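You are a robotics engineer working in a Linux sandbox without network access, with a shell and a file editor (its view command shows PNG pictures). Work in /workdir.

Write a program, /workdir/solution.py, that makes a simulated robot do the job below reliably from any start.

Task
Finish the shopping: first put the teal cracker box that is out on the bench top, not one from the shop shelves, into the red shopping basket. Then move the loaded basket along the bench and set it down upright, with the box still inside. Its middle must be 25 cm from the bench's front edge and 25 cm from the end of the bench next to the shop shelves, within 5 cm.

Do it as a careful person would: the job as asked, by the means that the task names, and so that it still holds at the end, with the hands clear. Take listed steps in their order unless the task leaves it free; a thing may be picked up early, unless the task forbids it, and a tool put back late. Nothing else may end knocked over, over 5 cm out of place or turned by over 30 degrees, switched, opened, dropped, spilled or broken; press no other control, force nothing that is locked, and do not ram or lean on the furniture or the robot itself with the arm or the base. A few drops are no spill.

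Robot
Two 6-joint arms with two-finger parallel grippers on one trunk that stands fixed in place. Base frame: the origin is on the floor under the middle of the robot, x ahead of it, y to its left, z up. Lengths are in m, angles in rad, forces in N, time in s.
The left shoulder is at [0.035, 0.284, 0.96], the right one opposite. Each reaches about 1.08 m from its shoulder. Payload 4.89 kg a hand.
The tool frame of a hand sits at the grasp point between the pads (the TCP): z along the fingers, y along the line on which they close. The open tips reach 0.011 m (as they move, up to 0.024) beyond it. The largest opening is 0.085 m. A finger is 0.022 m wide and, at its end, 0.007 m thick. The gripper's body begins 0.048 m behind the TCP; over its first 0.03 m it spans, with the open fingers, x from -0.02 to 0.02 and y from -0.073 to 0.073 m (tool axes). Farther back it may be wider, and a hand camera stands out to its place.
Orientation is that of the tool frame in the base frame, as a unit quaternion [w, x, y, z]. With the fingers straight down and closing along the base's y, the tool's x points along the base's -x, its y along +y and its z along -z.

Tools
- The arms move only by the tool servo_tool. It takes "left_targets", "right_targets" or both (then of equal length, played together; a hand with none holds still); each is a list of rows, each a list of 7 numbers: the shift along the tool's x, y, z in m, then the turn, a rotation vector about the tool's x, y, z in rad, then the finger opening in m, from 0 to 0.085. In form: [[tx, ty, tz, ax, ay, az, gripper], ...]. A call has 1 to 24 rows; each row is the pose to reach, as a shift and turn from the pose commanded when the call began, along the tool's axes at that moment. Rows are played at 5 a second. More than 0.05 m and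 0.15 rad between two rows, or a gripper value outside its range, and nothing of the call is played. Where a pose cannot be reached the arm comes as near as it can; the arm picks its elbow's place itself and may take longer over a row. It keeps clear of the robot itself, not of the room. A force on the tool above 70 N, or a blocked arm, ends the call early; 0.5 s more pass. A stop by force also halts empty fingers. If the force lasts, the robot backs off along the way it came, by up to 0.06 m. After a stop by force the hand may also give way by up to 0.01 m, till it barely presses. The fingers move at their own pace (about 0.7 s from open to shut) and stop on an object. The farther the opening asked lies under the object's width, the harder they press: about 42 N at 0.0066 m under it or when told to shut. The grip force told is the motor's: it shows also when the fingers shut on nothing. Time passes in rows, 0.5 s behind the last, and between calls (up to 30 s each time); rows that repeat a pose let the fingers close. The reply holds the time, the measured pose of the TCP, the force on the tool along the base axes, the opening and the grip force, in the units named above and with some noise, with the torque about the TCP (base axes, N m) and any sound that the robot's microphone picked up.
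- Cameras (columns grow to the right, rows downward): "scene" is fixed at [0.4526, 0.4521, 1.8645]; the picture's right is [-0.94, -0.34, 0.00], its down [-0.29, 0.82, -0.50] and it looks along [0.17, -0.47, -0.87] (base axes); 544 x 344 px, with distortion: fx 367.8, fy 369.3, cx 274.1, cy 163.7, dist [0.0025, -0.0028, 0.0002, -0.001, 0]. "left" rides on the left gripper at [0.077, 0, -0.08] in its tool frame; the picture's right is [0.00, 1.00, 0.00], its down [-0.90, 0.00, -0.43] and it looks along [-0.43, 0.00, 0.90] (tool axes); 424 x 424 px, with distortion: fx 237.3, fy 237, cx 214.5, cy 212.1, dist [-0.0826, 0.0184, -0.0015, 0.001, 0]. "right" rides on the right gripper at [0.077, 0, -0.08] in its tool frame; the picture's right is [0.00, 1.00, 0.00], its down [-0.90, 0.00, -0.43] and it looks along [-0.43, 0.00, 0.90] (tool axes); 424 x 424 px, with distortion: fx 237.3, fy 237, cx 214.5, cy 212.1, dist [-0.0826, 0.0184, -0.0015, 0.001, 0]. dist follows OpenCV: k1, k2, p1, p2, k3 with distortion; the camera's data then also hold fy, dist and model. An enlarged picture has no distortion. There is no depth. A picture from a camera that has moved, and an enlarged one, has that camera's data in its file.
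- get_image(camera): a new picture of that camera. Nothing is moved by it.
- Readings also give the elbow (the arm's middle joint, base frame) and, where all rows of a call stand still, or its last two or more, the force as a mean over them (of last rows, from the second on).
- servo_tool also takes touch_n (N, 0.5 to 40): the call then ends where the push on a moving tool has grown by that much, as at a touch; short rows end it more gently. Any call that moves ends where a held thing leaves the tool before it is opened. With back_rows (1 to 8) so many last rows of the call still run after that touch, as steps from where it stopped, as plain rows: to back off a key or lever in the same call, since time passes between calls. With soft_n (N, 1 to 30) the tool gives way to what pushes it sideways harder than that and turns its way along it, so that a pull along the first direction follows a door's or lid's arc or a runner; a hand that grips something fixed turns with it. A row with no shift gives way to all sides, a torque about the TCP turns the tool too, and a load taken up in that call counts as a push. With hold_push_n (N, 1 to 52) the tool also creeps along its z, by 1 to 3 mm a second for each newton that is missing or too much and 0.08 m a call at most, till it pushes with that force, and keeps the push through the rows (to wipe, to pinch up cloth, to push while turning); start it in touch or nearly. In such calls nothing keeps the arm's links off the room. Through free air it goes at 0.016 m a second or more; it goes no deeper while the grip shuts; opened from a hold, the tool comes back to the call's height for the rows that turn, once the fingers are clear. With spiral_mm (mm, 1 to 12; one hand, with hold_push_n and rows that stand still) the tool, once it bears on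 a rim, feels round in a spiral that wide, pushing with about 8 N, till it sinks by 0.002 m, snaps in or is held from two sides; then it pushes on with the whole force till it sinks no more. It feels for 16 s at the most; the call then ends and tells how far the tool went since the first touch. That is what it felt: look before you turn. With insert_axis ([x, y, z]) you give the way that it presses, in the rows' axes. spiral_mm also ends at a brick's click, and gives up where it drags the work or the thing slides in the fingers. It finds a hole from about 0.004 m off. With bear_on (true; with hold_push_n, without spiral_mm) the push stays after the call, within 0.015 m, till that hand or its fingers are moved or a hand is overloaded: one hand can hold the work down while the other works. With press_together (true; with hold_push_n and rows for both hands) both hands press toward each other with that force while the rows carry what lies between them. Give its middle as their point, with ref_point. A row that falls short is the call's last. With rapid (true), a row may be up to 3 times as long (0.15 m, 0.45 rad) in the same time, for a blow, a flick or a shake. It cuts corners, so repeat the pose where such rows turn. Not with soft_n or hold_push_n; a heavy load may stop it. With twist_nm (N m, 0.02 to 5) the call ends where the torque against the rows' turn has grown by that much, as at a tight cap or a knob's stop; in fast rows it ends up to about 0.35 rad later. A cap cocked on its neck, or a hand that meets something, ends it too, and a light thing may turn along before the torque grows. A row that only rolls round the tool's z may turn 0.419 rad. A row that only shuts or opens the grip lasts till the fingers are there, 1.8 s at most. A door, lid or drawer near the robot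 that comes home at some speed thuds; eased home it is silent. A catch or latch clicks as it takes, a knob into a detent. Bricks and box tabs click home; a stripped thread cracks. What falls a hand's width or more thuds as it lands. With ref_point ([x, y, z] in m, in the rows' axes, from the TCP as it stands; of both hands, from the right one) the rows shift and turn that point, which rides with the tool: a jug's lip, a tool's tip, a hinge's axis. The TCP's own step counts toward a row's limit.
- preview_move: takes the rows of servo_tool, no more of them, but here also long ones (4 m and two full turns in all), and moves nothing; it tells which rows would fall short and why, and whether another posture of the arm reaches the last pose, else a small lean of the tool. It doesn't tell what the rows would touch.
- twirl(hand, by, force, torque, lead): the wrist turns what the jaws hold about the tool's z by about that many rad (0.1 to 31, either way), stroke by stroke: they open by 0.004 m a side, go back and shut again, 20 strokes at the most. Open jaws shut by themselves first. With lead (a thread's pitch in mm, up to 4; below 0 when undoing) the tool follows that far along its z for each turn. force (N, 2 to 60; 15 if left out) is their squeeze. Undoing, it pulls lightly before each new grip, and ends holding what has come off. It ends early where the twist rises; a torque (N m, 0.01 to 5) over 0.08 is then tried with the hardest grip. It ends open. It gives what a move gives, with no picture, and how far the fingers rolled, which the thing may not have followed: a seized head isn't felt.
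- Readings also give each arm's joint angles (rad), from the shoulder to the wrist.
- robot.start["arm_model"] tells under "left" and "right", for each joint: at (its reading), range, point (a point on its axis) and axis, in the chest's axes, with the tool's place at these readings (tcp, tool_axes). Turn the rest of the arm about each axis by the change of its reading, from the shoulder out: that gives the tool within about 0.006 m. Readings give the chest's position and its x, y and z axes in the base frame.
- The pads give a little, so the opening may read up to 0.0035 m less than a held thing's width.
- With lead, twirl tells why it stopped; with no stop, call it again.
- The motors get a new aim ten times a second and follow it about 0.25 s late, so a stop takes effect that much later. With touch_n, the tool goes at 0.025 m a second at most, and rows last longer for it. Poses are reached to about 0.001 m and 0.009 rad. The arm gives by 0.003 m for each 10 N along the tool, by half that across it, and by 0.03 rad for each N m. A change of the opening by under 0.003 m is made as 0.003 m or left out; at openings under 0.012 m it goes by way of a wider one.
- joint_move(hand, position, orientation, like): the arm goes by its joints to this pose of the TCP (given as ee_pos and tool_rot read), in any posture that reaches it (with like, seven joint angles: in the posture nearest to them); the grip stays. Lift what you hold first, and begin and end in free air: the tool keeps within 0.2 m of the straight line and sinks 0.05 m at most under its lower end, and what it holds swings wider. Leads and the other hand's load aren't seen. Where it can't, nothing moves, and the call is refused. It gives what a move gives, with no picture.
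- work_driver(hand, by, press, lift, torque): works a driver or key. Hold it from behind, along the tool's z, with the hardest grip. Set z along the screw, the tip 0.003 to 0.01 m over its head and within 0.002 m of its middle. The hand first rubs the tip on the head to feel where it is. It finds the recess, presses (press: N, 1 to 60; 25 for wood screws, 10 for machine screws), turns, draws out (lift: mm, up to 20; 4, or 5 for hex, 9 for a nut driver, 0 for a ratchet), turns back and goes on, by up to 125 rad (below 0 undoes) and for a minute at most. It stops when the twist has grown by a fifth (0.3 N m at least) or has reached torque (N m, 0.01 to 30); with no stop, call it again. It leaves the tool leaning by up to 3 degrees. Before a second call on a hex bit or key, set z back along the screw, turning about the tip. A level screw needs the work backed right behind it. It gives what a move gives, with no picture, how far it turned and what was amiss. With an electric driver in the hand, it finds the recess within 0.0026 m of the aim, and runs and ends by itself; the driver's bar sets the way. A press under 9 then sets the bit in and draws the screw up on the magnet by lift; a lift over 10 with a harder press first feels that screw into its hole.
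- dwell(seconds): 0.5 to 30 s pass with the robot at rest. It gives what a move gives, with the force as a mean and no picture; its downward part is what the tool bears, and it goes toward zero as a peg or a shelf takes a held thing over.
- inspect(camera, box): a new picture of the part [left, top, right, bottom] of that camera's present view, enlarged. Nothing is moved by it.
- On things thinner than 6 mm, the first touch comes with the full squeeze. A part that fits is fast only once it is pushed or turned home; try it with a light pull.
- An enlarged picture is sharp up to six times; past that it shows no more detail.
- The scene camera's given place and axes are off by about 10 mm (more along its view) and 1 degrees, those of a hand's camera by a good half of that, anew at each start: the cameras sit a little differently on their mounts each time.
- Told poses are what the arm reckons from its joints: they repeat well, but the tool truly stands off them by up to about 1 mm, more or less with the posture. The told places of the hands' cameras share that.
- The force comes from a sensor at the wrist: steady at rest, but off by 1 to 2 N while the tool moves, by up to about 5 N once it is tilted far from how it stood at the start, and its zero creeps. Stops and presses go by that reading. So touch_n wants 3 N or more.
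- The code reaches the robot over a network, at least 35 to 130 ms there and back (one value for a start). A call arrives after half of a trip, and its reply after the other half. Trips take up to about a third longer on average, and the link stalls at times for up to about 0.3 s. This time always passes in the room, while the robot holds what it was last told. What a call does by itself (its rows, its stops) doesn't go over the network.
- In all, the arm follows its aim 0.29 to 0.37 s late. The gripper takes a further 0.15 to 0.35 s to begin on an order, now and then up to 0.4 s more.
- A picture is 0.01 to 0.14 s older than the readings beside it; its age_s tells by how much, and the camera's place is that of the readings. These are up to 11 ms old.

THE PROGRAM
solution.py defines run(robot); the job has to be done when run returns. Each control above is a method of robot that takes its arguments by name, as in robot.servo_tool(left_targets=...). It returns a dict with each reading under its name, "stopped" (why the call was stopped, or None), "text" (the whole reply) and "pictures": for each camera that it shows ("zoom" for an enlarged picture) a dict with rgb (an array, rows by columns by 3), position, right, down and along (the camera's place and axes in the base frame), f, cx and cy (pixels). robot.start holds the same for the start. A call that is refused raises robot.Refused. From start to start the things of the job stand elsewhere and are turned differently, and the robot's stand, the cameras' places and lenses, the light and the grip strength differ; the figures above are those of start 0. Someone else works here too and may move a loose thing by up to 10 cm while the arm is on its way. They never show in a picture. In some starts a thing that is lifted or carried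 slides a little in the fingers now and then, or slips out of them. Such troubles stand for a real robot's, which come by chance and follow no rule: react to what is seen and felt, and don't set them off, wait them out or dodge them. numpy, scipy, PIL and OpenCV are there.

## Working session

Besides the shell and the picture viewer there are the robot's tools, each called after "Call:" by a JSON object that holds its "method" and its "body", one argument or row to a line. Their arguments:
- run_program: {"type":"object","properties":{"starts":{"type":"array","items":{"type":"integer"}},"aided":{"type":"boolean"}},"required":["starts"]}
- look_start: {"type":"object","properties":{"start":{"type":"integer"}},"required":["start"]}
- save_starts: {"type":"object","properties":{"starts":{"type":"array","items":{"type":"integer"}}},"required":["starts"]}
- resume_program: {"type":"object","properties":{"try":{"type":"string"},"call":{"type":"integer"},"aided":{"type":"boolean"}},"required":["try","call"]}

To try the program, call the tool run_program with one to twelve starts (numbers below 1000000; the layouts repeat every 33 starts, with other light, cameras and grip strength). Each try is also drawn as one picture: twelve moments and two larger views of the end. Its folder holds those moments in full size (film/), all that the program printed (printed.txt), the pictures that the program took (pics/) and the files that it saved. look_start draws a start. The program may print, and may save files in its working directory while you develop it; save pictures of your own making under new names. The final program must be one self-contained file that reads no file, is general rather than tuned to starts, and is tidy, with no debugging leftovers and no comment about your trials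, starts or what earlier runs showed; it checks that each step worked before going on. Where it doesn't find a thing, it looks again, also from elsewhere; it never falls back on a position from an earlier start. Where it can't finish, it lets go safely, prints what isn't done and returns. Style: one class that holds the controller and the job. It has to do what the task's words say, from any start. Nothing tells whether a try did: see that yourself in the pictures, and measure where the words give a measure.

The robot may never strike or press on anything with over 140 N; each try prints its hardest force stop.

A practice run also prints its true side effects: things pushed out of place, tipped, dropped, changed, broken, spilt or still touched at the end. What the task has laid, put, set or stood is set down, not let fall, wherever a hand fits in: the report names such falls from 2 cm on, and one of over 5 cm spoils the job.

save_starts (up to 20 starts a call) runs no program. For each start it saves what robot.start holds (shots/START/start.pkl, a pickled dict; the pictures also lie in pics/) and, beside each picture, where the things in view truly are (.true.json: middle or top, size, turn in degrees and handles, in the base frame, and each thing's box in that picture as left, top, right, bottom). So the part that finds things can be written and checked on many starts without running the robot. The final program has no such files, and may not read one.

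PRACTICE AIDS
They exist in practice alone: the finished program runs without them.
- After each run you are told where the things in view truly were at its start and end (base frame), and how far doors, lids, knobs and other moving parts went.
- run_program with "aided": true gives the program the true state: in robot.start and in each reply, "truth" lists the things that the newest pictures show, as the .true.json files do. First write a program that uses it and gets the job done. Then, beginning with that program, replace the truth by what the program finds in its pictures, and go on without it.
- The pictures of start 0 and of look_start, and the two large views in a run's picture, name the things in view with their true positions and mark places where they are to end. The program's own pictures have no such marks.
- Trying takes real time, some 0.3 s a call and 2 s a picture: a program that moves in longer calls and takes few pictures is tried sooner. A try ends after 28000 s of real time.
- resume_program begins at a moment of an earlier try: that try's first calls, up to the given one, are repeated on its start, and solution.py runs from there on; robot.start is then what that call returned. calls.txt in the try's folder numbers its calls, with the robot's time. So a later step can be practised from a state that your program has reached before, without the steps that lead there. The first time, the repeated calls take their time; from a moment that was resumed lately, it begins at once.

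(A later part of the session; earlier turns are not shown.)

Call:
{"method": "run_program", "body": {
  "starts": [5023,5024,5025,5026,5027,5028,5029,5030,5031,5032,5033,5034]
}}

```text
start 5023: the program ran to its end; ended at 151 s after 72 calls; force stops 0; side effects: none; picture: runs/050_start5023/film.png
truly, at the start (base frame, m): butter cracker box middle [0.592, -0.373, 0.966], turned 37.0 degrees; shopping basket middle [0.698, 0.126, 0.975], turned 85.0 degrees; bench top top [0.811, -0.275, 0.86], turned -90.0 degrees; shopping basket right handle middle [0.71, 0.287, 1.095], turned to 90.0 degrees (shut 90.0, open -12.0); shopping basket left handle middle [0.684, -0.035, 1.095], turned to 90.0 degrees (shut 90.0, open -12.0)
truly, at the end (base frame, m): butter cracker box middle [0.669, 0.453, 0.97], turned 67.0 degrees; shopping basket middle [0.661, 0.438, 0.975], turned 85.0 degrees; bench top top [0.811, -0.275, 0.86], turned -90.0 degrees; flap middle [0.541, -0.555, 1.04], turned to -0.0 degrees (shut 0.0, open 170.0); shopping basket left handle middle [0.645, 0.277, 1.094], turned to 90.0 degrees (shut 90.0, open -12.0); shopping basket right handle middle [0.675, 0.599, 1.094], turned to 90.0 degrees (shut 90.0, open -12.0); cocoa cookie box middle [0.541, -0.555, 0.95], turned -90.0 degrees
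truly, parts that move: shopping basket right handle turns from 90 (shut) to -12 (open) degrees: 90 at the start, 90 to 90 on the way, 90 at the end; shopping basket left handle turns from 90 (shut) to -12 (open) degrees: 90 at the start, 90 to 90 on the way, 90 at the end; flap turns from 0 (shut) to 170 (open) degrees: -0 at the start, -0 to -0 on the way, -0 at the end; ink pad lid turns from 0 (shut) to 180 (open) degrees: -0 at the start, -0 to -0 on the way, -0 at the end; cash key slides from 0 (shut) to 3 (open) mm: -0 at the start, -0 to -0 on the way, -0 at the end; total key slides from 0 (shut) to 3 (open) mm: -0 at the start, -0 to -0 on the way, -0 at the end; no sale key slides from 0 (shut) to 3 (open) mm: -0 at the start, -0 to -0 on the way, -0 at the end; clear key slides from 0 (shut) to 3 (open) mm: -0 at the start, -0 to -0 on the way, -0 at the end
Done: the box is in the basket, which stands 0.7 cm from its mark.

start 5024: the program ran to its end; ended at 160 s after 76 calls; force stops 0; side effects: none; picture: runs/050_start5024/film.png
truly, at the start (base frame, m): butter cracker box middle [0.85, -0.283, 0.966], turned 90.0 degrees; shopping basket middle [0.792, 0.064, 0.975], turned -177.0 degrees; bench top top [0.911, -0.325, 0.86], turned -90.0 degrees; shopping basket right handle middle [0.631, 0.054, 1.094], turned to 90.0 degrees (shut 90.0, open -12.0)
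truly, at the end (base frame, m): butter cracker box middle [0.751, 0.386, 0.97], turned 59.0 degrees; shopping basket middle [0.755, 0.385, 0.975], turned -177.0 degrees; bench top top [0.911, -0.325, 0.86], turned -90.0 degrees; shopping basket right handle middle [0.593, 0.375, 1.094], turned to 90.0 degrees (shut 90.0, open -12.0); flap middle [0.641, -0.605, 1.04], turned to -0.0 degrees (shut 0.0, open 170.0)
truly, parts that move: shopping basket right handle turns from 90 (shut) to -12 (open) degrees: 90 at the start, 90 to 90 on the way, 90 at the end; flap turns from 0 (shut) to 170 (open) degrees: -0 at the start, -0 to -0 on the way, -0 at the end; shopping basket left handle turns from 90 (shut) to -12 (open) degrees: 90 at the start, 90 to 90 on the way, 90 at the end; void key slides from 0 (shut) to 3 (open) mm: -0 at the start, -0 to -0 on the way, -0 at the end; clear key slides from 0 (shut) to 3 (open) mm: -0 at the start, -0 to -0 on the way, -0 at the end; no sale key slides from 0 (shut) to 3 (open) mm: -0 at the start, -0 to -0 on the way, -0 at the end; total key slides from 0 (shut) to 3 (open) mm: -0 at the start, -0 to -0 on the way, -0 at the end; 0 key slides from 0 (shut) to 3 (open) mm: -0 at the start, -0 to -0 on the way, -0 at the end
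Done: the box is in the basket, which stands 0.1 cm from its mark.

start 5025: the program ran to its end; ended at 161 s after 75 calls; force stops 0; side effects: none; picture: runs/050_start5025/film.png
truly, at the start (base frame, m): butter cracker box middle [0.648, -0.283, 0.966], turned 10.0 degrees; shopping basket middle [0.724, 0.203, 0.975], turned -105.0 degrees; bench top top [0.911, -0.275, 0.86], turned -90.0 degrees; shopping basket right handle middle [0.683, 0.046, 1.094], turned to 90.0 degrees (shut 90.0, open -12.0)
truly, at the end (base frame, m): butter cracker box middle [0.762, 0.447, 0.97], turned 85.0 degrees; shopping basket middle [0.763, 0.448, 0.975], turned -90.0 degrees; bench top top [0.911, -0.275, 0.86], turned -90.0 degrees; flap middle [0.641, -0.555, 1.04], turned to -0.0 degrees (shut 0.0, open 170.0); shopping basket right handle middle [0.765, 0.286, 1.094], turned to 90.0 degrees (shut 90.0, open -12.0)
truly, parts that move: shopping basket right handle turns from 90 (shut) to -12 (open) degrees: 90 at the start, 90 to 90 on the way, 90 at the end; shopping basket left handle turns from 90 (shut) to -12 (open) degrees: 90 at the start, 90 to 90 on the way, 90 at the end; flap turns from 0 (shut) to 170 (open) degrees: -0 at the start, -0 to -0 on the way, -0 at the end; ink pad lid turns from 0 (shut) to 180 (open) degrees: -0 at the start, -0 to -0 on the way, -0 at the end; cash drawer slides from 0 (shut) to 270 (open) mm: 0 at the start, 0 to 0 on the way, 0 at the end; clear key slides from 0 (shut) to 3 (open) mm: -0 at the start, -0 to -0 on the way, -0 at the end; no sale key slides from 0 (shut) to 3 (open) mm: -0 at the start, -0 to -0 on the way, -0 at the end; void key slides from 0 (shut) to 3 (open) mm: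 -0 at the start, -0 to -0 on the way, -0 at the end
Done: the box is in the basket, which stands 0.2 cm from its mark.

start 5026: the program ran to its end; ended at 167 s after 80 calls; force stops 0; side effects: none; picture: runs/050_start5026/film.png
truly, at the start (base frame, m): butter cracker box middle [0.585, -0.338, 0.966], turned 99.0 degrees; shopping basket middle [0.667, 0.05, 0.975], turned 90.0 degrees; bench top top [0.911, -0.275, 0.86], turned -90.0 degrees; shopping basket left handle middle [0.667, -0.112, 1.094], turned to 90.0 degrees (shut 90.0, open -12.0); shopping basket right handle middle [0.665, 0.212, 1.094], turned to 90.0 degrees (shut 90.0, open -12.0)
truly, at the end (base frame, m): butter cracker box middle [0.761, 0.454, 0.97], turned 69.0 degrees; shopping basket middle [0.758, 0.45, 0.975], turned 105.0 degrees; bench top top [0.911, -0.275, 0.86], turned -90.0 degrees; flap middle [0.641, -0.555, 1.04], turned to -0.0 degrees (shut 0.0, open 170.0); shopping basket right handle middle [0.715, 0.606, 1.094], turned to 90.0 degrees (shut 90.0, open -12.0)
truly, parts that move: shopping basket left handle turns from 90 (shut) to -12 (open) degrees: 90 at the start, 90 to 90 on the way, 90 at the end; shopping basket right handle turns from 90 (shut) to -12 (open) degrees: 90 at the start, 90 to 90 on the way, 90 at the end; flap turns from 0 (shut) to 170 (open) degrees: -0 at the start, -0 to -0 on the way, -0 at the end; ink pad lid turns from 0 (shut) to 180 (open) degrees: -0 at the start, -0 to -0 on the way, -0 at the end; cash drawer slides from 0 (shut) to 270 (open) mm: 0 at the start, 0 to 0 on the way, 0 at the end; no sale key slides from 0 (shut) to 3 (open) mm: -0 at the start, -0 to -0 on the way, -0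 at the end; clear key slides from 0 (shut) to 3 (open) mm: -0 at the start, -0 to -0 on the way, -0 at the end; total key slides from 0 (shut) to 3 (open) mm: -0 at the start, -0 to -0 on the way, -0 at the end
Done: the box is in the basket, which stands 0.6 cm from its mark.

start 5027: the program ran to its end; ended at 268 s after 131 calls; force stops 0; side effects: none; picture: runs/050_start5027/film.png
truly, at the start (base frame, m): butter cracker box middle [0.639, -0.439, 0.966], turned -67.0 degrees; shopping basket middle [0.708, -0.074, 0.975], turned 15.0 degrees; bench top top [0.861, -0.325, 0.86], turned -90.0 degrees; shopping basket left handle middle [0.551, -0.115, 1.094], turned to 90.0 degrees (shut 90.0, open -12.0)
truly, at the end (base frame, m): butter cracker box middle [0.715, 0.393, 0.97], turned -131.0 degrees; shopping basket middle [0.714, 0.395, 0.975], turned 15.0 degrees; bench top top [0.861, -0.325, 0.86], turned -90.0 degrees; shopping basket left handle middle [0.558, 0.354, 1.094], turned to 90.0 degrees (shut 90.0, open -12.0); flap middle [0.591, -0.605, 1.04], turned to -0.0 degrees (shut 0.0, open 170.0)
truly, parts that move: shopping basket left handle turns from 90 (shut) to -12 (open) degrees: 90 at the start, 90 to 90 on the way, 90 at the end; flap turns from 0 (shut) to 170 (open) degrees: -0 at the start, -0 to -0 on the way, -0 at the end; shopping basket right handle turns from 90 (shut) to -12 (open) degrees: 90 at the start, 90 to 90 on the way, 90 at the end; ink pad lid turns from 0 (shut) to 180 (open) degrees: -0 at the start, -0 to -0 on the way, -0 at the end; void key slides from 0 (shut) to 3 (open) mm: -0 at the start, -0 to -0 on the way, -0 at the end; clear key slides from 0 (shut) to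 3 (open) mm: -0 at the start, -0 to -0 on the way, -0 at the end; no sale key slides from 0 (shut) to 3 (open) mm: -0 at the start, -0 to -0 on the way, -0 at the end; total key slides from 0 (shut) to 3 (open) mm: -0 at the start, -0 to -0 on the way, -0 at the end
Setback: the load slipped out of the fingers.
Setback: the load slipped out of the fingers.
Done: the box is in the basket, which stands 0.2 cm from its mark.

start 5028: the program ran to its end; ended at 152 s after 77 calls; force stops 0; side effects: none; picture: runs/050_start5028/film.png
truly, at the start (base frame, m): butter cracker box middle [0.617, -0.461, 0.966], turned -120.0 degrees; shopping basket middle [0.571, 0.027, 0.975], turned -81.0 degrees; bench top top [0.811, -0.325, 0.86], turned -90.0 degrees; shopping basket left handle middle [0.546, 0.187, 1.094], turned to 90.0 degrees (shut 90.0, open -12.0); shopping basket right handle middle [0.598, -0.133, 1.094], turned to 90.0 degrees (shut 90.0, open -12.0)
truly, at the end (base frame, m): butter cracker box middle [0.662, 0.393, 0.97], turned -135.0 degrees; shopping basket middle [0.665, 0.395, 0.975], turned -80.0 degrees; bench top top [0.811, -0.325, 0.86], turned -90.0 degrees; shopping basket left handle middle [0.639, 0.554, 1.094], turned to 90.0 degrees (shut 90.0, open -12.0); flap middle [0.541, -0.605, 1.04], turned to -0.0 degrees (shut 0.0, open 170.0); shopping basket right handle middle [0.693, 0.235, 1.094], turned to 90.0 degrees (shut 90.0, open -12.0); cocoa cookie box middle [0.541, -0.605, 0.95], turned -90.0 degrees
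truly, parts that move: shopping basket left handle turns from 90 (shut) to -12 (open) degrees: 90 at the start, 90 to 90 on the way, 90 at the end; shopping basket right handle turns from 90 (shut) to -12 (open) degrees: 90 at the start, 90 to 90 on the way, 90 at the end; flap turns from 0 (shut) to 170 (open) degrees: -0 at the start, -0 to -0 on the way, -0 at the end; ink pad lid turns from 0 (shut) to 180 (open) degrees: -0 at the start, -0 to -0 on the way, -0 at the end; cash key slides from 0 (shut) to 3 (open) mm: -0 at the start, -0 to -0 on the way, -0 at the end; clear key slides from 0 (shut) to 3 (open) mm: -0 at the start, -0 to -0 on the way, -0 at the end; void key slides from 0 (shut) to 3 (open) mm: -0 at the start, -0 to -0 on the way, -0 at the end; no sale key slides from 0 (shut) to 3 (open) mm: -0 at the start, -0 to -0 on the way, -0 at the end
Done: the box is in the basket, which stands 0.2 cm from its mark.

start 5029: the program ran to its end; ended at 163 s after 75 calls; force stops 0; side effects: none; picture: runs/050_start5029/film.png
truly, at the start (base frame, m): butter cracker box middle [0.647, -0.444, 0.966], turned -21.0 degrees; shopping basket middle [0.709, 0.152, 0.975], turned -11.0 degrees; bench top top [0.911, -0.325, 0.86], turned -90.0 degrees; shopping basket left handle middle [0.55, 0.183, 1.094], turned to 90.0 degrees (shut 90.0, open -12.0)
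truly, at the end (base frame, m): butter cracker box middle [0.767, 0.401, 0.97], turned -95.0 degrees; shopping basket middle [0.768, 0.402, 0.975], turned 4.0 degrees; bench top top [0.911, -0.325, 0.86], turned -90.0 degrees; shopping basket left handle middle [0.607, 0.392, 1.094], turned to 90.0 degrees (shut 90.0, open -12.0); flap middle [0.641, -0.605, 1.04], turned to -0.0 degrees (shut 0.0, open 170.0)
truly, parts that move: shopping basket left handle turns from 90 (shut) to -12 (open) degrees: 90 at the start, 90 to 90 on the way, 90 at the end; flap turns from 0 (shut) to 170 (open) degrees: -0 at the start, -0 to -0 on the way, -0 at the end; shopping basket right handle turns from 90 (shut) to -12 (open) degrees: 90 at the start, 90 to 90 on the way, 90 at the end; ink pad lid turns from 0 (shut) to 180 (open) degrees: -0 at the start, -0 to -0 on the way, -0 at the end; cash key slides from 0 (shut) to 3 (open) mm: -0 at the start, -0 to -0 on the way, -0 at the end; total key slides from 0 (shut) to 3 (open) mm: -0 at the start, -0 to -0 on the way, -0 at the end; no sale key slides from 0 (shut) to 3 (open) mm: -0 at the start, -0 to -0 on the way, -0 at the end; clear key slides from 0 (shut) to 3 (open) mm: -0 at the start, -0 to -0 on the way, -0 at the end
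Done: the box is in the basket, which stands 0.6 cm from its mark.

start 5030: the program ran to its end; ended at 162 s after 79 calls; force stops 0; side effects: none; picture: runs/050_start5030/film.png
truly, at the start (base frame, m): butter cracker box middle [0.525, -0.38, 0.966], turned 44.0 degrees; shopping basket middle [0.731, 0.132, 0.975], turned 179.0 degrees; bench top top [0.861, -0.325, 0.86], turned -90.0 degrees; shopping basket right handle middle [0.569, 0.133, 1.094], turned to 90.0 degrees (shut 90.0, open -12.0)
truly, at the end (base frame, m): butter cracker box middle [0.71, 0.396, 0.97], turned 60.0 degrees; shopping basket middle [0.709, 0.393, 0.975], turned 179.0 degrees; bench top top [0.861, -0.325, 0.86], turned -90.0 degrees; shopping basket right handle middle [0.547, 0.393, 1.094], turned to 90.0 degrees (shut 90.0, open -12.0); flap middle [0.591, -0.605, 1.04], turned to -0.0 degrees (shut 0.0, open 170.0)
truly, parts that move: shopping basket right handle turns from 90 (shut) to -12 (open) degrees: 90 at the start, 90 to 90 on the way, 90 at the end; flap turns from 0 (shut) to 170 (open) degrees: -0 at the start, -0 to -0 on the way, -0 at the end; shopping basket left handle turns from 90 (shut) to -12 (open) degrees: 90 at the start, 90 to 90 on the way, 90 at the end; ink pad lid turns from 0 (shut) to 180 (open) degrees: -0 at the start, -0 to -0 on the way, -0 at the end; cash drawer slides from 0 (shut) to 270 (open) mm: 0 at the start, 0 to 0 on the way, 0 at the end; no sale key slides from 0 (shut) to 3 (open) mm: -0 at the start, -0 to -0 on the way, -0 at the end; total key slides from 0 (shut) to 3 (open) mm: -0 at the start, -0 to -0 on the way, -0 at the end; clear key slides from 0 (shut) to 3 (open) mm: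 -0 at the start, -0 to -0 on the way, -0 at the end
Done: the box is in the basket, which stands 0.8 cm from its mark.

start 5031: the program ran to its end; ended at 155 s after 75 calls; force stops 0; side effects: none; picture: runs/050_start5031/film.png
truly, at the start (base frame, m): butter cracker box middle [0.692, -0.234, 0.966], turned -54.0 degrees; shopping basket middle [0.706, 0.121, 0.975], turned -179.0 degrees; bench top top [0.861, -0.325, 0.86], turned -90.0 degrees; shopping basket right handle middle [0.544, 0.118, 1.094], turned to 90.0 degrees (shut 90.0, open -12.0)
truly, at the end (base frame, m): butter cracker box middle [0.713, 0.402, 0.97], turned -114.0 degrees; shopping basket middle [0.706, 0.395, 0.975], turned -179.0 degrees; bench top top [0.861, -0.325, 0.86], turned -90.0 degrees; shopping basket right handle middle [0.544, 0.391, 1.094], turned to 90.0 degrees (shut 90.0, open -12.0); flap middle [0.591, -0.605, 1.04], turned to -0.0 degrees (shut 0.0, open 170.0)
truly, parts that move: shopping basket right handle turns from 90 (shut) to -12 (open) degrees: 90 at the start, 90 to 90 on the way, 90 at the end; flap turns from 0 (shut) to 170 (open) degrees: -0 at the start, -0 to -0 on the way, -0 at the end; shopping basket left handle turns from 90 (shut) to -12 (open) degrees: 90 at the start, 90 to 90 on the way, 90 at the end; void key slides from 0 (shut) to 3 (open) mm: -0 at the start, -0 to -0 on the way, -0 at the end; clear key slides from 0 (shut) to 3 (open) mm: -0 at the start, -0 to -0 on the way, -0 at the end; no sale key slides from 0 (shut) to 3 (open) mm: -0 at the start, -0 to -0 on the way, -0 at the end; 0 key slides from 0 (shut) to 3 (open) mm: -0 at the start, -0 to -0 on the way, -0 at the end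; total key slides from 0 (shut) to 3 (open) mm: -0 at the start, -0 to -0 on the way, -0 at the end
Done: the box is in the basket, which stands 0.1 cm from its mark.

start 5032: the program ran to its end; ended at 159 s after 74 calls; force stops 0; side effects: none; picture: runs/050_start5032/film.png
truly, at the start (base frame, m): butter cracker box middle [0.656, -0.529, 0.966], turned 162.0 degrees; shopping basket middle [0.748, -0.087, 0.975], turned -177.0 degrees; bench top top [0.861, -0.375, 0.86], turned -90.0 degrees; shopping basket right handle middle [0.586, -0.097, 1.095], turned to 90.0 degrees (shut 90.0, open -12.0)
truly, at the end (base frame, m): butter cracker box middle [0.705, 0.349, 0.97], turned -137.0 degrees; shopping basket middle [0.706, 0.346, 0.975], turned -147.0 degrees; bench top top [0.861, -0.375, 0.86], turned -90.0 degrees; shopping basket right handle middle [0.572, 0.257, 1.094], turned to 90.0 degrees (shut 90.0, open -12.0); flap middle [0.591, -0.655, 1.04], turned to -0.0 degrees (shut 0.0, open 170.0)
truly, parts that move: shopping basket right handle turns from 90 (shut) to -12 (open) degrees: 90 at the start, 90 to 90 on the way, 90 at the end; flap turns from 0 (shut) to 170 (open) degrees: -0 at the start, -0 to -0 on the way, -0 at the end; shopping basket left handle turns from 90 (shut) to -12 (open) degrees: 90 at the start, 90 to 90 on the way, 90 at the end; ink pad lid turns from 0 (shut) to 180 (open) degrees: -0 at the start, -0 to -0 on the way, -0 at the end; clear key slides from 0 (shut) to 3 (open) mm: -0 at the start, -0 to -0 on the way, -0 at the end; no sale key slides from 0 (shut) to 3 (open) mm: -0 at the start, -0 to -0 on the way, -0 at the end; void key slides from 0 (shut) to 3 (open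) mm: -0 at the start, -0 to -0 on the way, -0 at the end; total key slides from 0 (shut) to 3 (open) mm: -0 at the start, -0 to -0 on the way, -0 at the end
Done: the box is in the basket, which stands 0.3 cm from its mark.

start 5033: the program ran to its end; ended at 165 s after 80 calls; force stops 0; side effects: none; picture: runs/050_start5033/film.png
truly, at the start (base frame, m): butter cracker box middle [0.728, -0.278, 0.966], turned 49.0 degrees; shopping basket middle [0.63, 0.075, 0.975], turned 175.0 degrees; bench top top [0.861, -0.325, 0.86], turned -90.0 degrees; shopping basket right handle middle [0.469, 0.088, 1.094], turned to 90.0 degrees (shut 90.0, open -12.0)
truly, at the end (base frame, m): butter cracker box middle [0.708, 0.399, 0.97], turned 64.0 degrees; shopping basket middle [0.704, 0.392, 0.975], turned 175.0 degrees; bench top top [0.861, -0.325, 0.86], turned -90.0 degrees; shopping basket right handle middle [0.543, 0.404, 1.094], turned to 90.0 degrees (shut 90.0, open -12.0); flap middle [0.591, -0.605, 1.04], turned to -0.0 degrees (shut 0.0, open 170.0)
truly, parts that move: shopping basket right handle turns from 90 (shut) to -12 (open) degrees: 90 at the start, 90 to 90 on the way, 90 at the end; flap turns from 0 (shut) to 170 (open) degrees: -0 at the start, -0 to -0 on the way, -0 at the end; shopping basket left handle turns from 90 (shut) to -12 (open) degrees: 90 at the start, 90 to 90 on the way, 90 at the end; void key slides from 0 (shut) to 3 (open) mm: -0 at the start, -0 to -0 on the way, -0 at the end; clear key slides from 0 (shut) to 3 (open) mm: -0 at the start, -0 to -0 on the way, -0 at the end; no sale key slides from 0 (shut) to 3 (open) mm: -0 at the start, -0 to -0 on the way, -0 at the end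; 0 key slides from 0 (shut) to 3 (open) mm: -0 at the start, -0 to -0 on the way, -0 at the end; total key slides from 0 (shut) to 3 (open) mm: -0 at the start, -0 to -0 on the way, -0 at the end
Done: the box is in the basket, which stands 1.1 cm from its mark.

start 5034: the program ran to its end; ended at 166 s after 75 calls; force stops 0; side effects: none; picture: runs/050_start5034/film.png
truly, at the start (base frame, m): butter cracker box middle [0.642, -0.421, 0.966], turned 81.0 degrees; shopping basket middle [0.689, 0.17, 0.975], turned 96.0 degrees; bench top top [0.911, -0.325, 0.86], turned -90.0 degrees; shopping basket right handle middle [0.67, 0.331, 1.094], turned to 90.0 degrees (shut 90.0, open -12.0); shopping basket left handle middle [0.705, 0.009, 1.094], turned to 90.0 degrees (shut 90.0, open -12.0)
truly, at the end (base frame, m): butter cracker box middle [0.761, 0.39, 0.97], turned 65.0 degrees; shopping basket middle [0.764, 0.394, 0.975], turned 96.0 degrees; bench top top [0.911, -0.325, 0.86], turned -90.0 degrees; flap middle [0.641, -0.605, 1.04], turned to -0.0 degrees (shut 0.0, open 170.0); shopping basket right handle middle [0.746, 0.555, 1.094], turned to 90.0 degrees (shut 90.0, open -12.0)
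truly, parts that move: shopping basket right handle turns from 90 (shut) to -12 (open) degrees: 90 at the start, 90 to 90 on the way, 90 at the end; shopping basket left handle turns from 90 (shut) to -12 (open) degrees: 90 at the start, 90 to 90 on the way, 90 at the end; flap turns from 0 (shut) to 170 (open) degrees: -0 at the start, -0 to -0 on the way, -0 at the end; ink pad lid turns from 0 (shut) to 180 (open) degrees: -0 at the start, -0 to -0 on the way, -0 at the end; total key slides from 0 (shut) to 3 (open) mm: -0 at the start, -0 to -0 on the way, -0 at the end; no sale key slides from 0 (shut) to 3 (open) mm: -0 at the start, -0 to -0 on the way, -0 at the end; cash key slides from 0 (shut) to 3 (open) mm: -0 at the start, -0 to -0 on the way, -0 at the end; clear key slides from 0 (shut) to 3 (open) mm: -0 at the start, -0 to -0 on the way, -0 at the end
Done: the box is in the basket, which stands 0.7 cm from its mark.
```

```bash
cd /workdir && python - <<'E'
import numpy as np
d={5023:(.661,.438,.811,-.275),5024:(.755,.385,.911,-.325),5025:(.763,.448,.911,-.275),5026:(.758,.45,.911,-.275),5027:(.714,.395,.861,-.325),5028:(.665,.395,.811,-.325),5029:(.768,.402,.911,-.325),5030:(.709,.393,.861,-.325),5031:(.706,.395,.861,-.325),5032:(.706,.346,.861,-.375),5033:(.704,.392,.861,-.325),5034:(.764,.394,.911,-.325)}
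for k,(x,y,bx,by) in d.items(): print(k, round(100*np.hypot(x-(bx-.151),y-(by+.725)),1),'cm')
E
cat till.py; python till.py 050; cat runs/050_start5027/calls.txt | cut -c1-150 | grep -n -i "stop\|left the\|slip" | head
```

```text
5023 1.2 cm
5024 1.6 cm
5025 0.4 cm
5026 0.2 cm
5027 0.6 cm
5028 0.7 cm
5029 0.8 cm
5030 0.7 cm
5031 0.6 cm
5032 0.6 cm
5033 1.0 cm
5034 0.7 cm
import sys,glob,cv2,numpy as np
ds=[d for r in sys.argv[1:] for d in sorted(glob.glob(f'runs/{int(r):03d}_start*'))]
tiles=[]
def green(im):
    b,g,r=cv2.split(im.astype(int)); return np.uint8((g>170)&(g-r>45)&(g-b>35))
for d in ds:
    film=cv2.imread(d+'/film.png'); row=[]
    for part in (film[600:,:640],film[600:,760:1160][::-1,::-1]):
        part=np.ascontiguousarray(part); b,g,r=cv2.split(part.astype(int))
        m=green(part)&np.uint8((r>40)&(b>40)); dark=cv2.blur(np.float32(part.max(axis=2)<50),(25,25))
        sc=cv2.GaussianBlur(np.float32(m)*dark,(0,0),12); y,x=np.unravel_index(sc.argmax(),sc.shape)
        row.append(cv2.getRectSubPix(part,(130,80),(float(x),float(y))))
    t=np.hstack(row); cv2.putText(t,d.split('/')[1].replace('_start',' '),(2,76),0,0.4,(255,255,255),1); tiles.append(t)
while len(tiles)%5: tiles.append(0*tiles[0])
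cv2.imwrite('view/m.png',np.vstack([np.hstack(tiles[i:i+5]) for i in range(0,len(tiles),5)]))
```

View /workdir/runs/050_start5027/film.png

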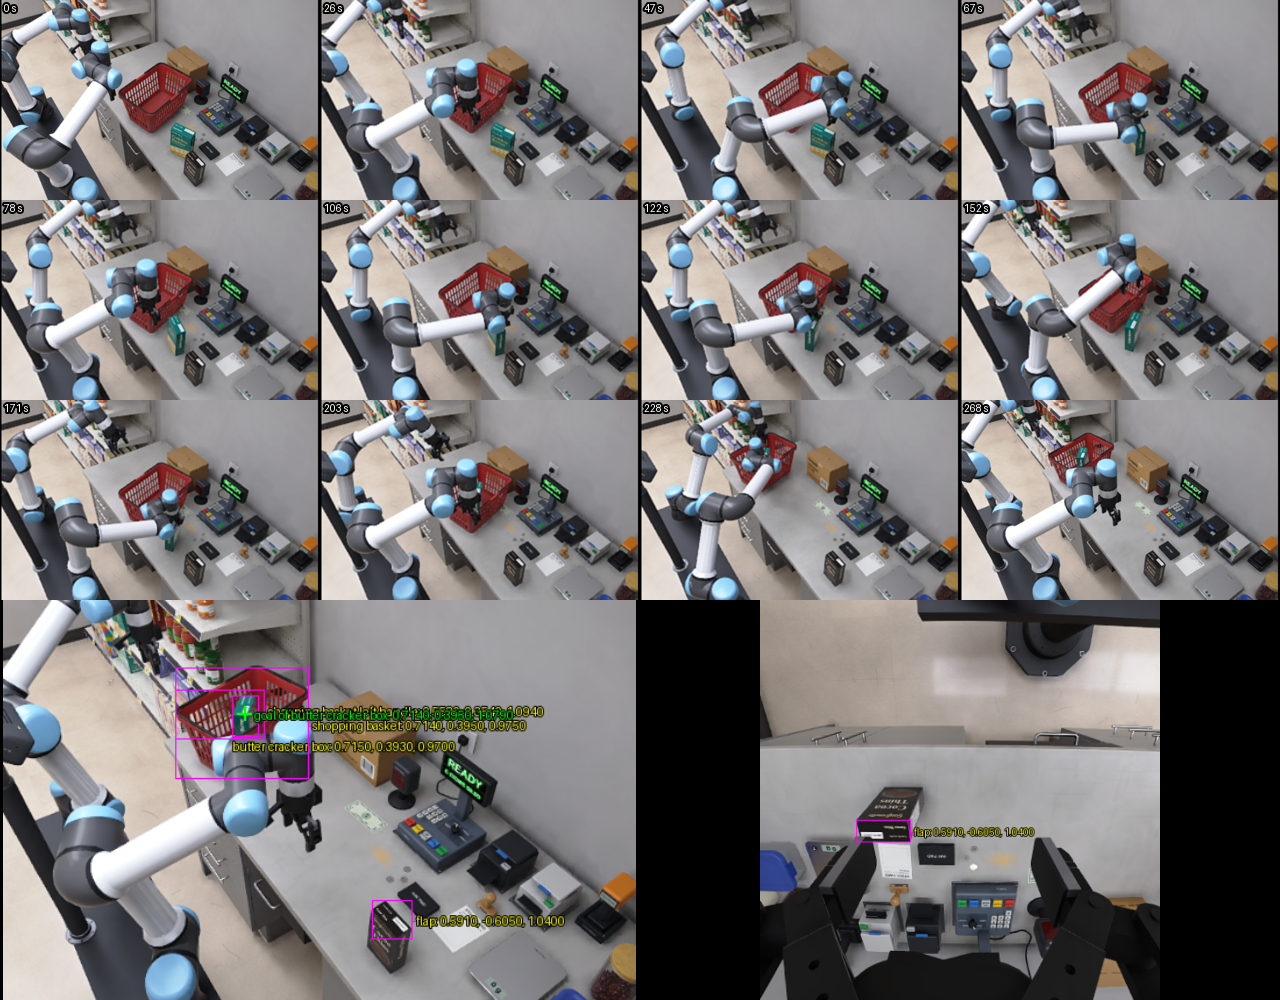

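View /workdir/view/m.png

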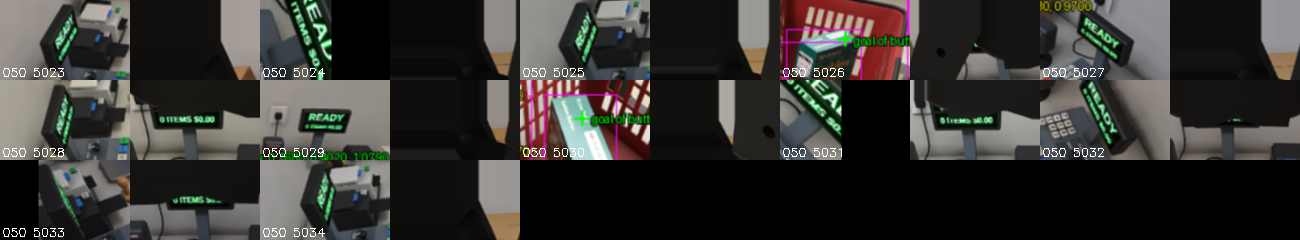

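```bash
cd /workdir && python - <<'E'
import cv2,glob,numpy as np
t=[]
for d in sorted(glob.glob('runs/050_start*')):
    f=cv2.imread(d+'/film.png')[600:900,60:520].copy(); cv2.putText(f,d[-4:],(4,290),0,0.7,(0,0,255),2); t.append(f)
cv2.imwrite('view/ends050.png',np.vstack([np.hstack(t[i:i+4]) for i in range(0,12,4)]))
E
```

```text
(no output)
```

View /workdir/view/ends050.png

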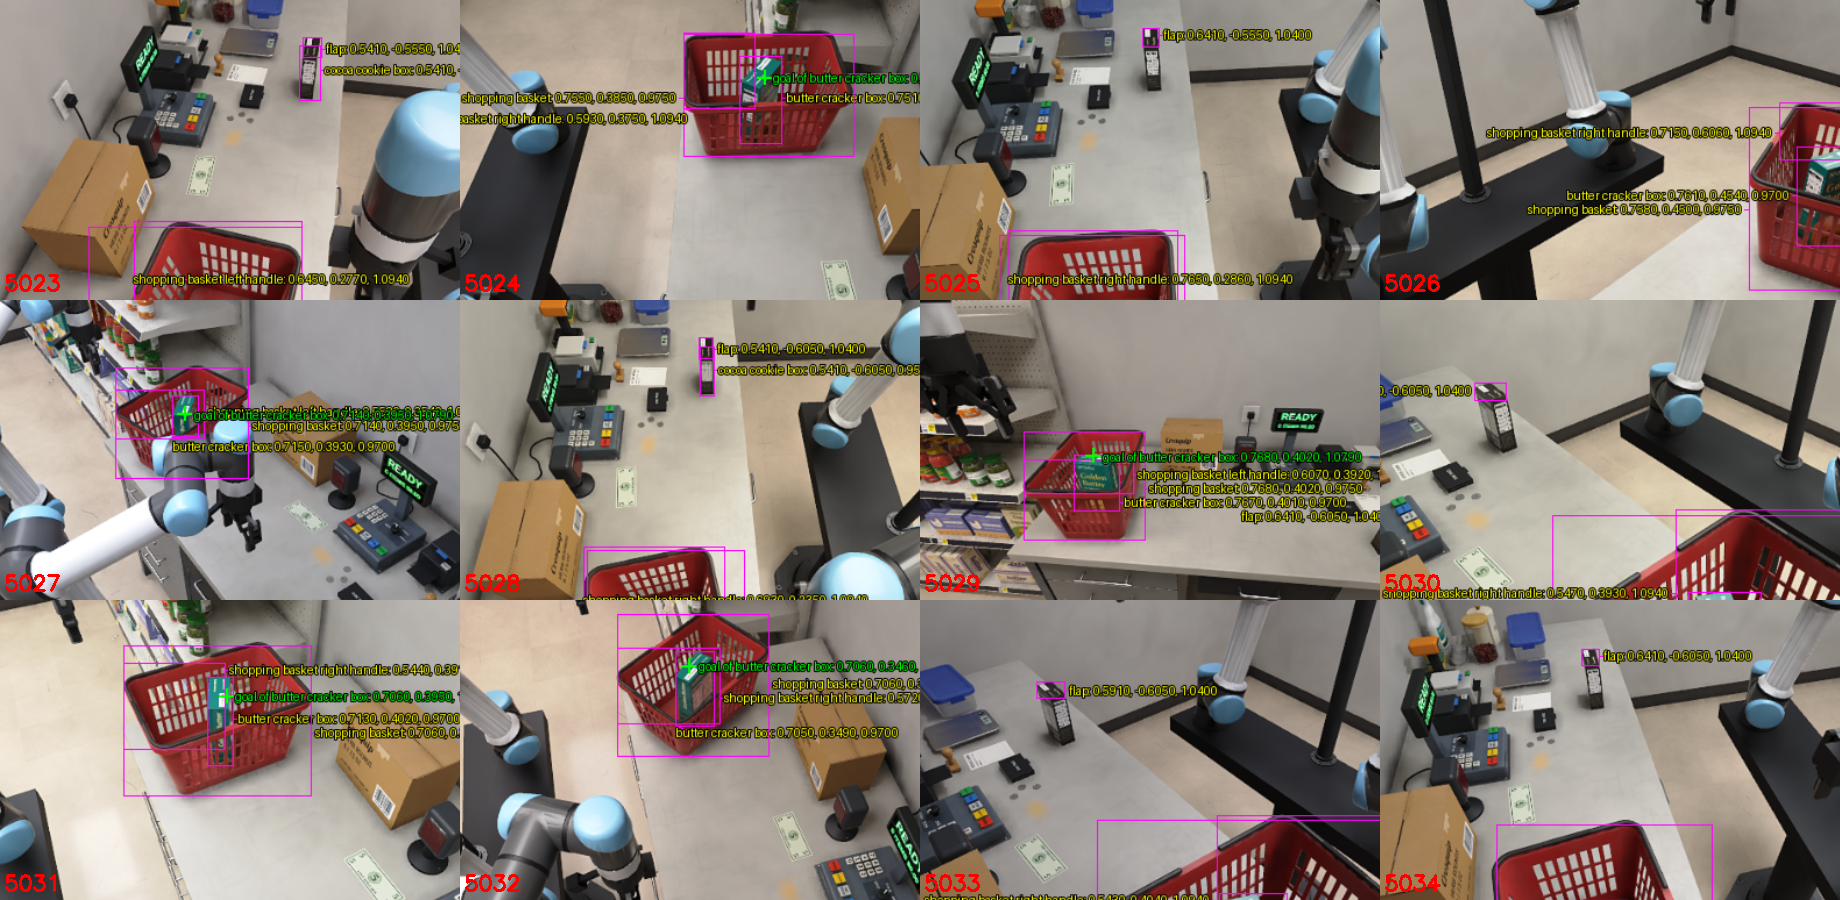

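```bash
cd /workdir && ls runs/050_start5026/pics | grep png | tail -8; python - <<'E'
import cv2,glob,numpy as np
rows=[]
for s in (5026,5030):
    ps=sorted(glob.glob(f'runs/050_start{s}/pics/*.png'))[-6:]
    row=[cv2.resize(cv2.imread(p),(300,300)) for p in ps]
    f=cv2.imread(f'runs/050_start{s}/film.png')[600:,800:1160]
    rows.append(np.hstack(row))
cv2.imwrite('view/till2.png',np.vstack(rows))
E
```

```text
059_left.png
061_left.png
065_left.png
066_right.png
070_left.png
071_right.png
096_left.png
098_left.png
```

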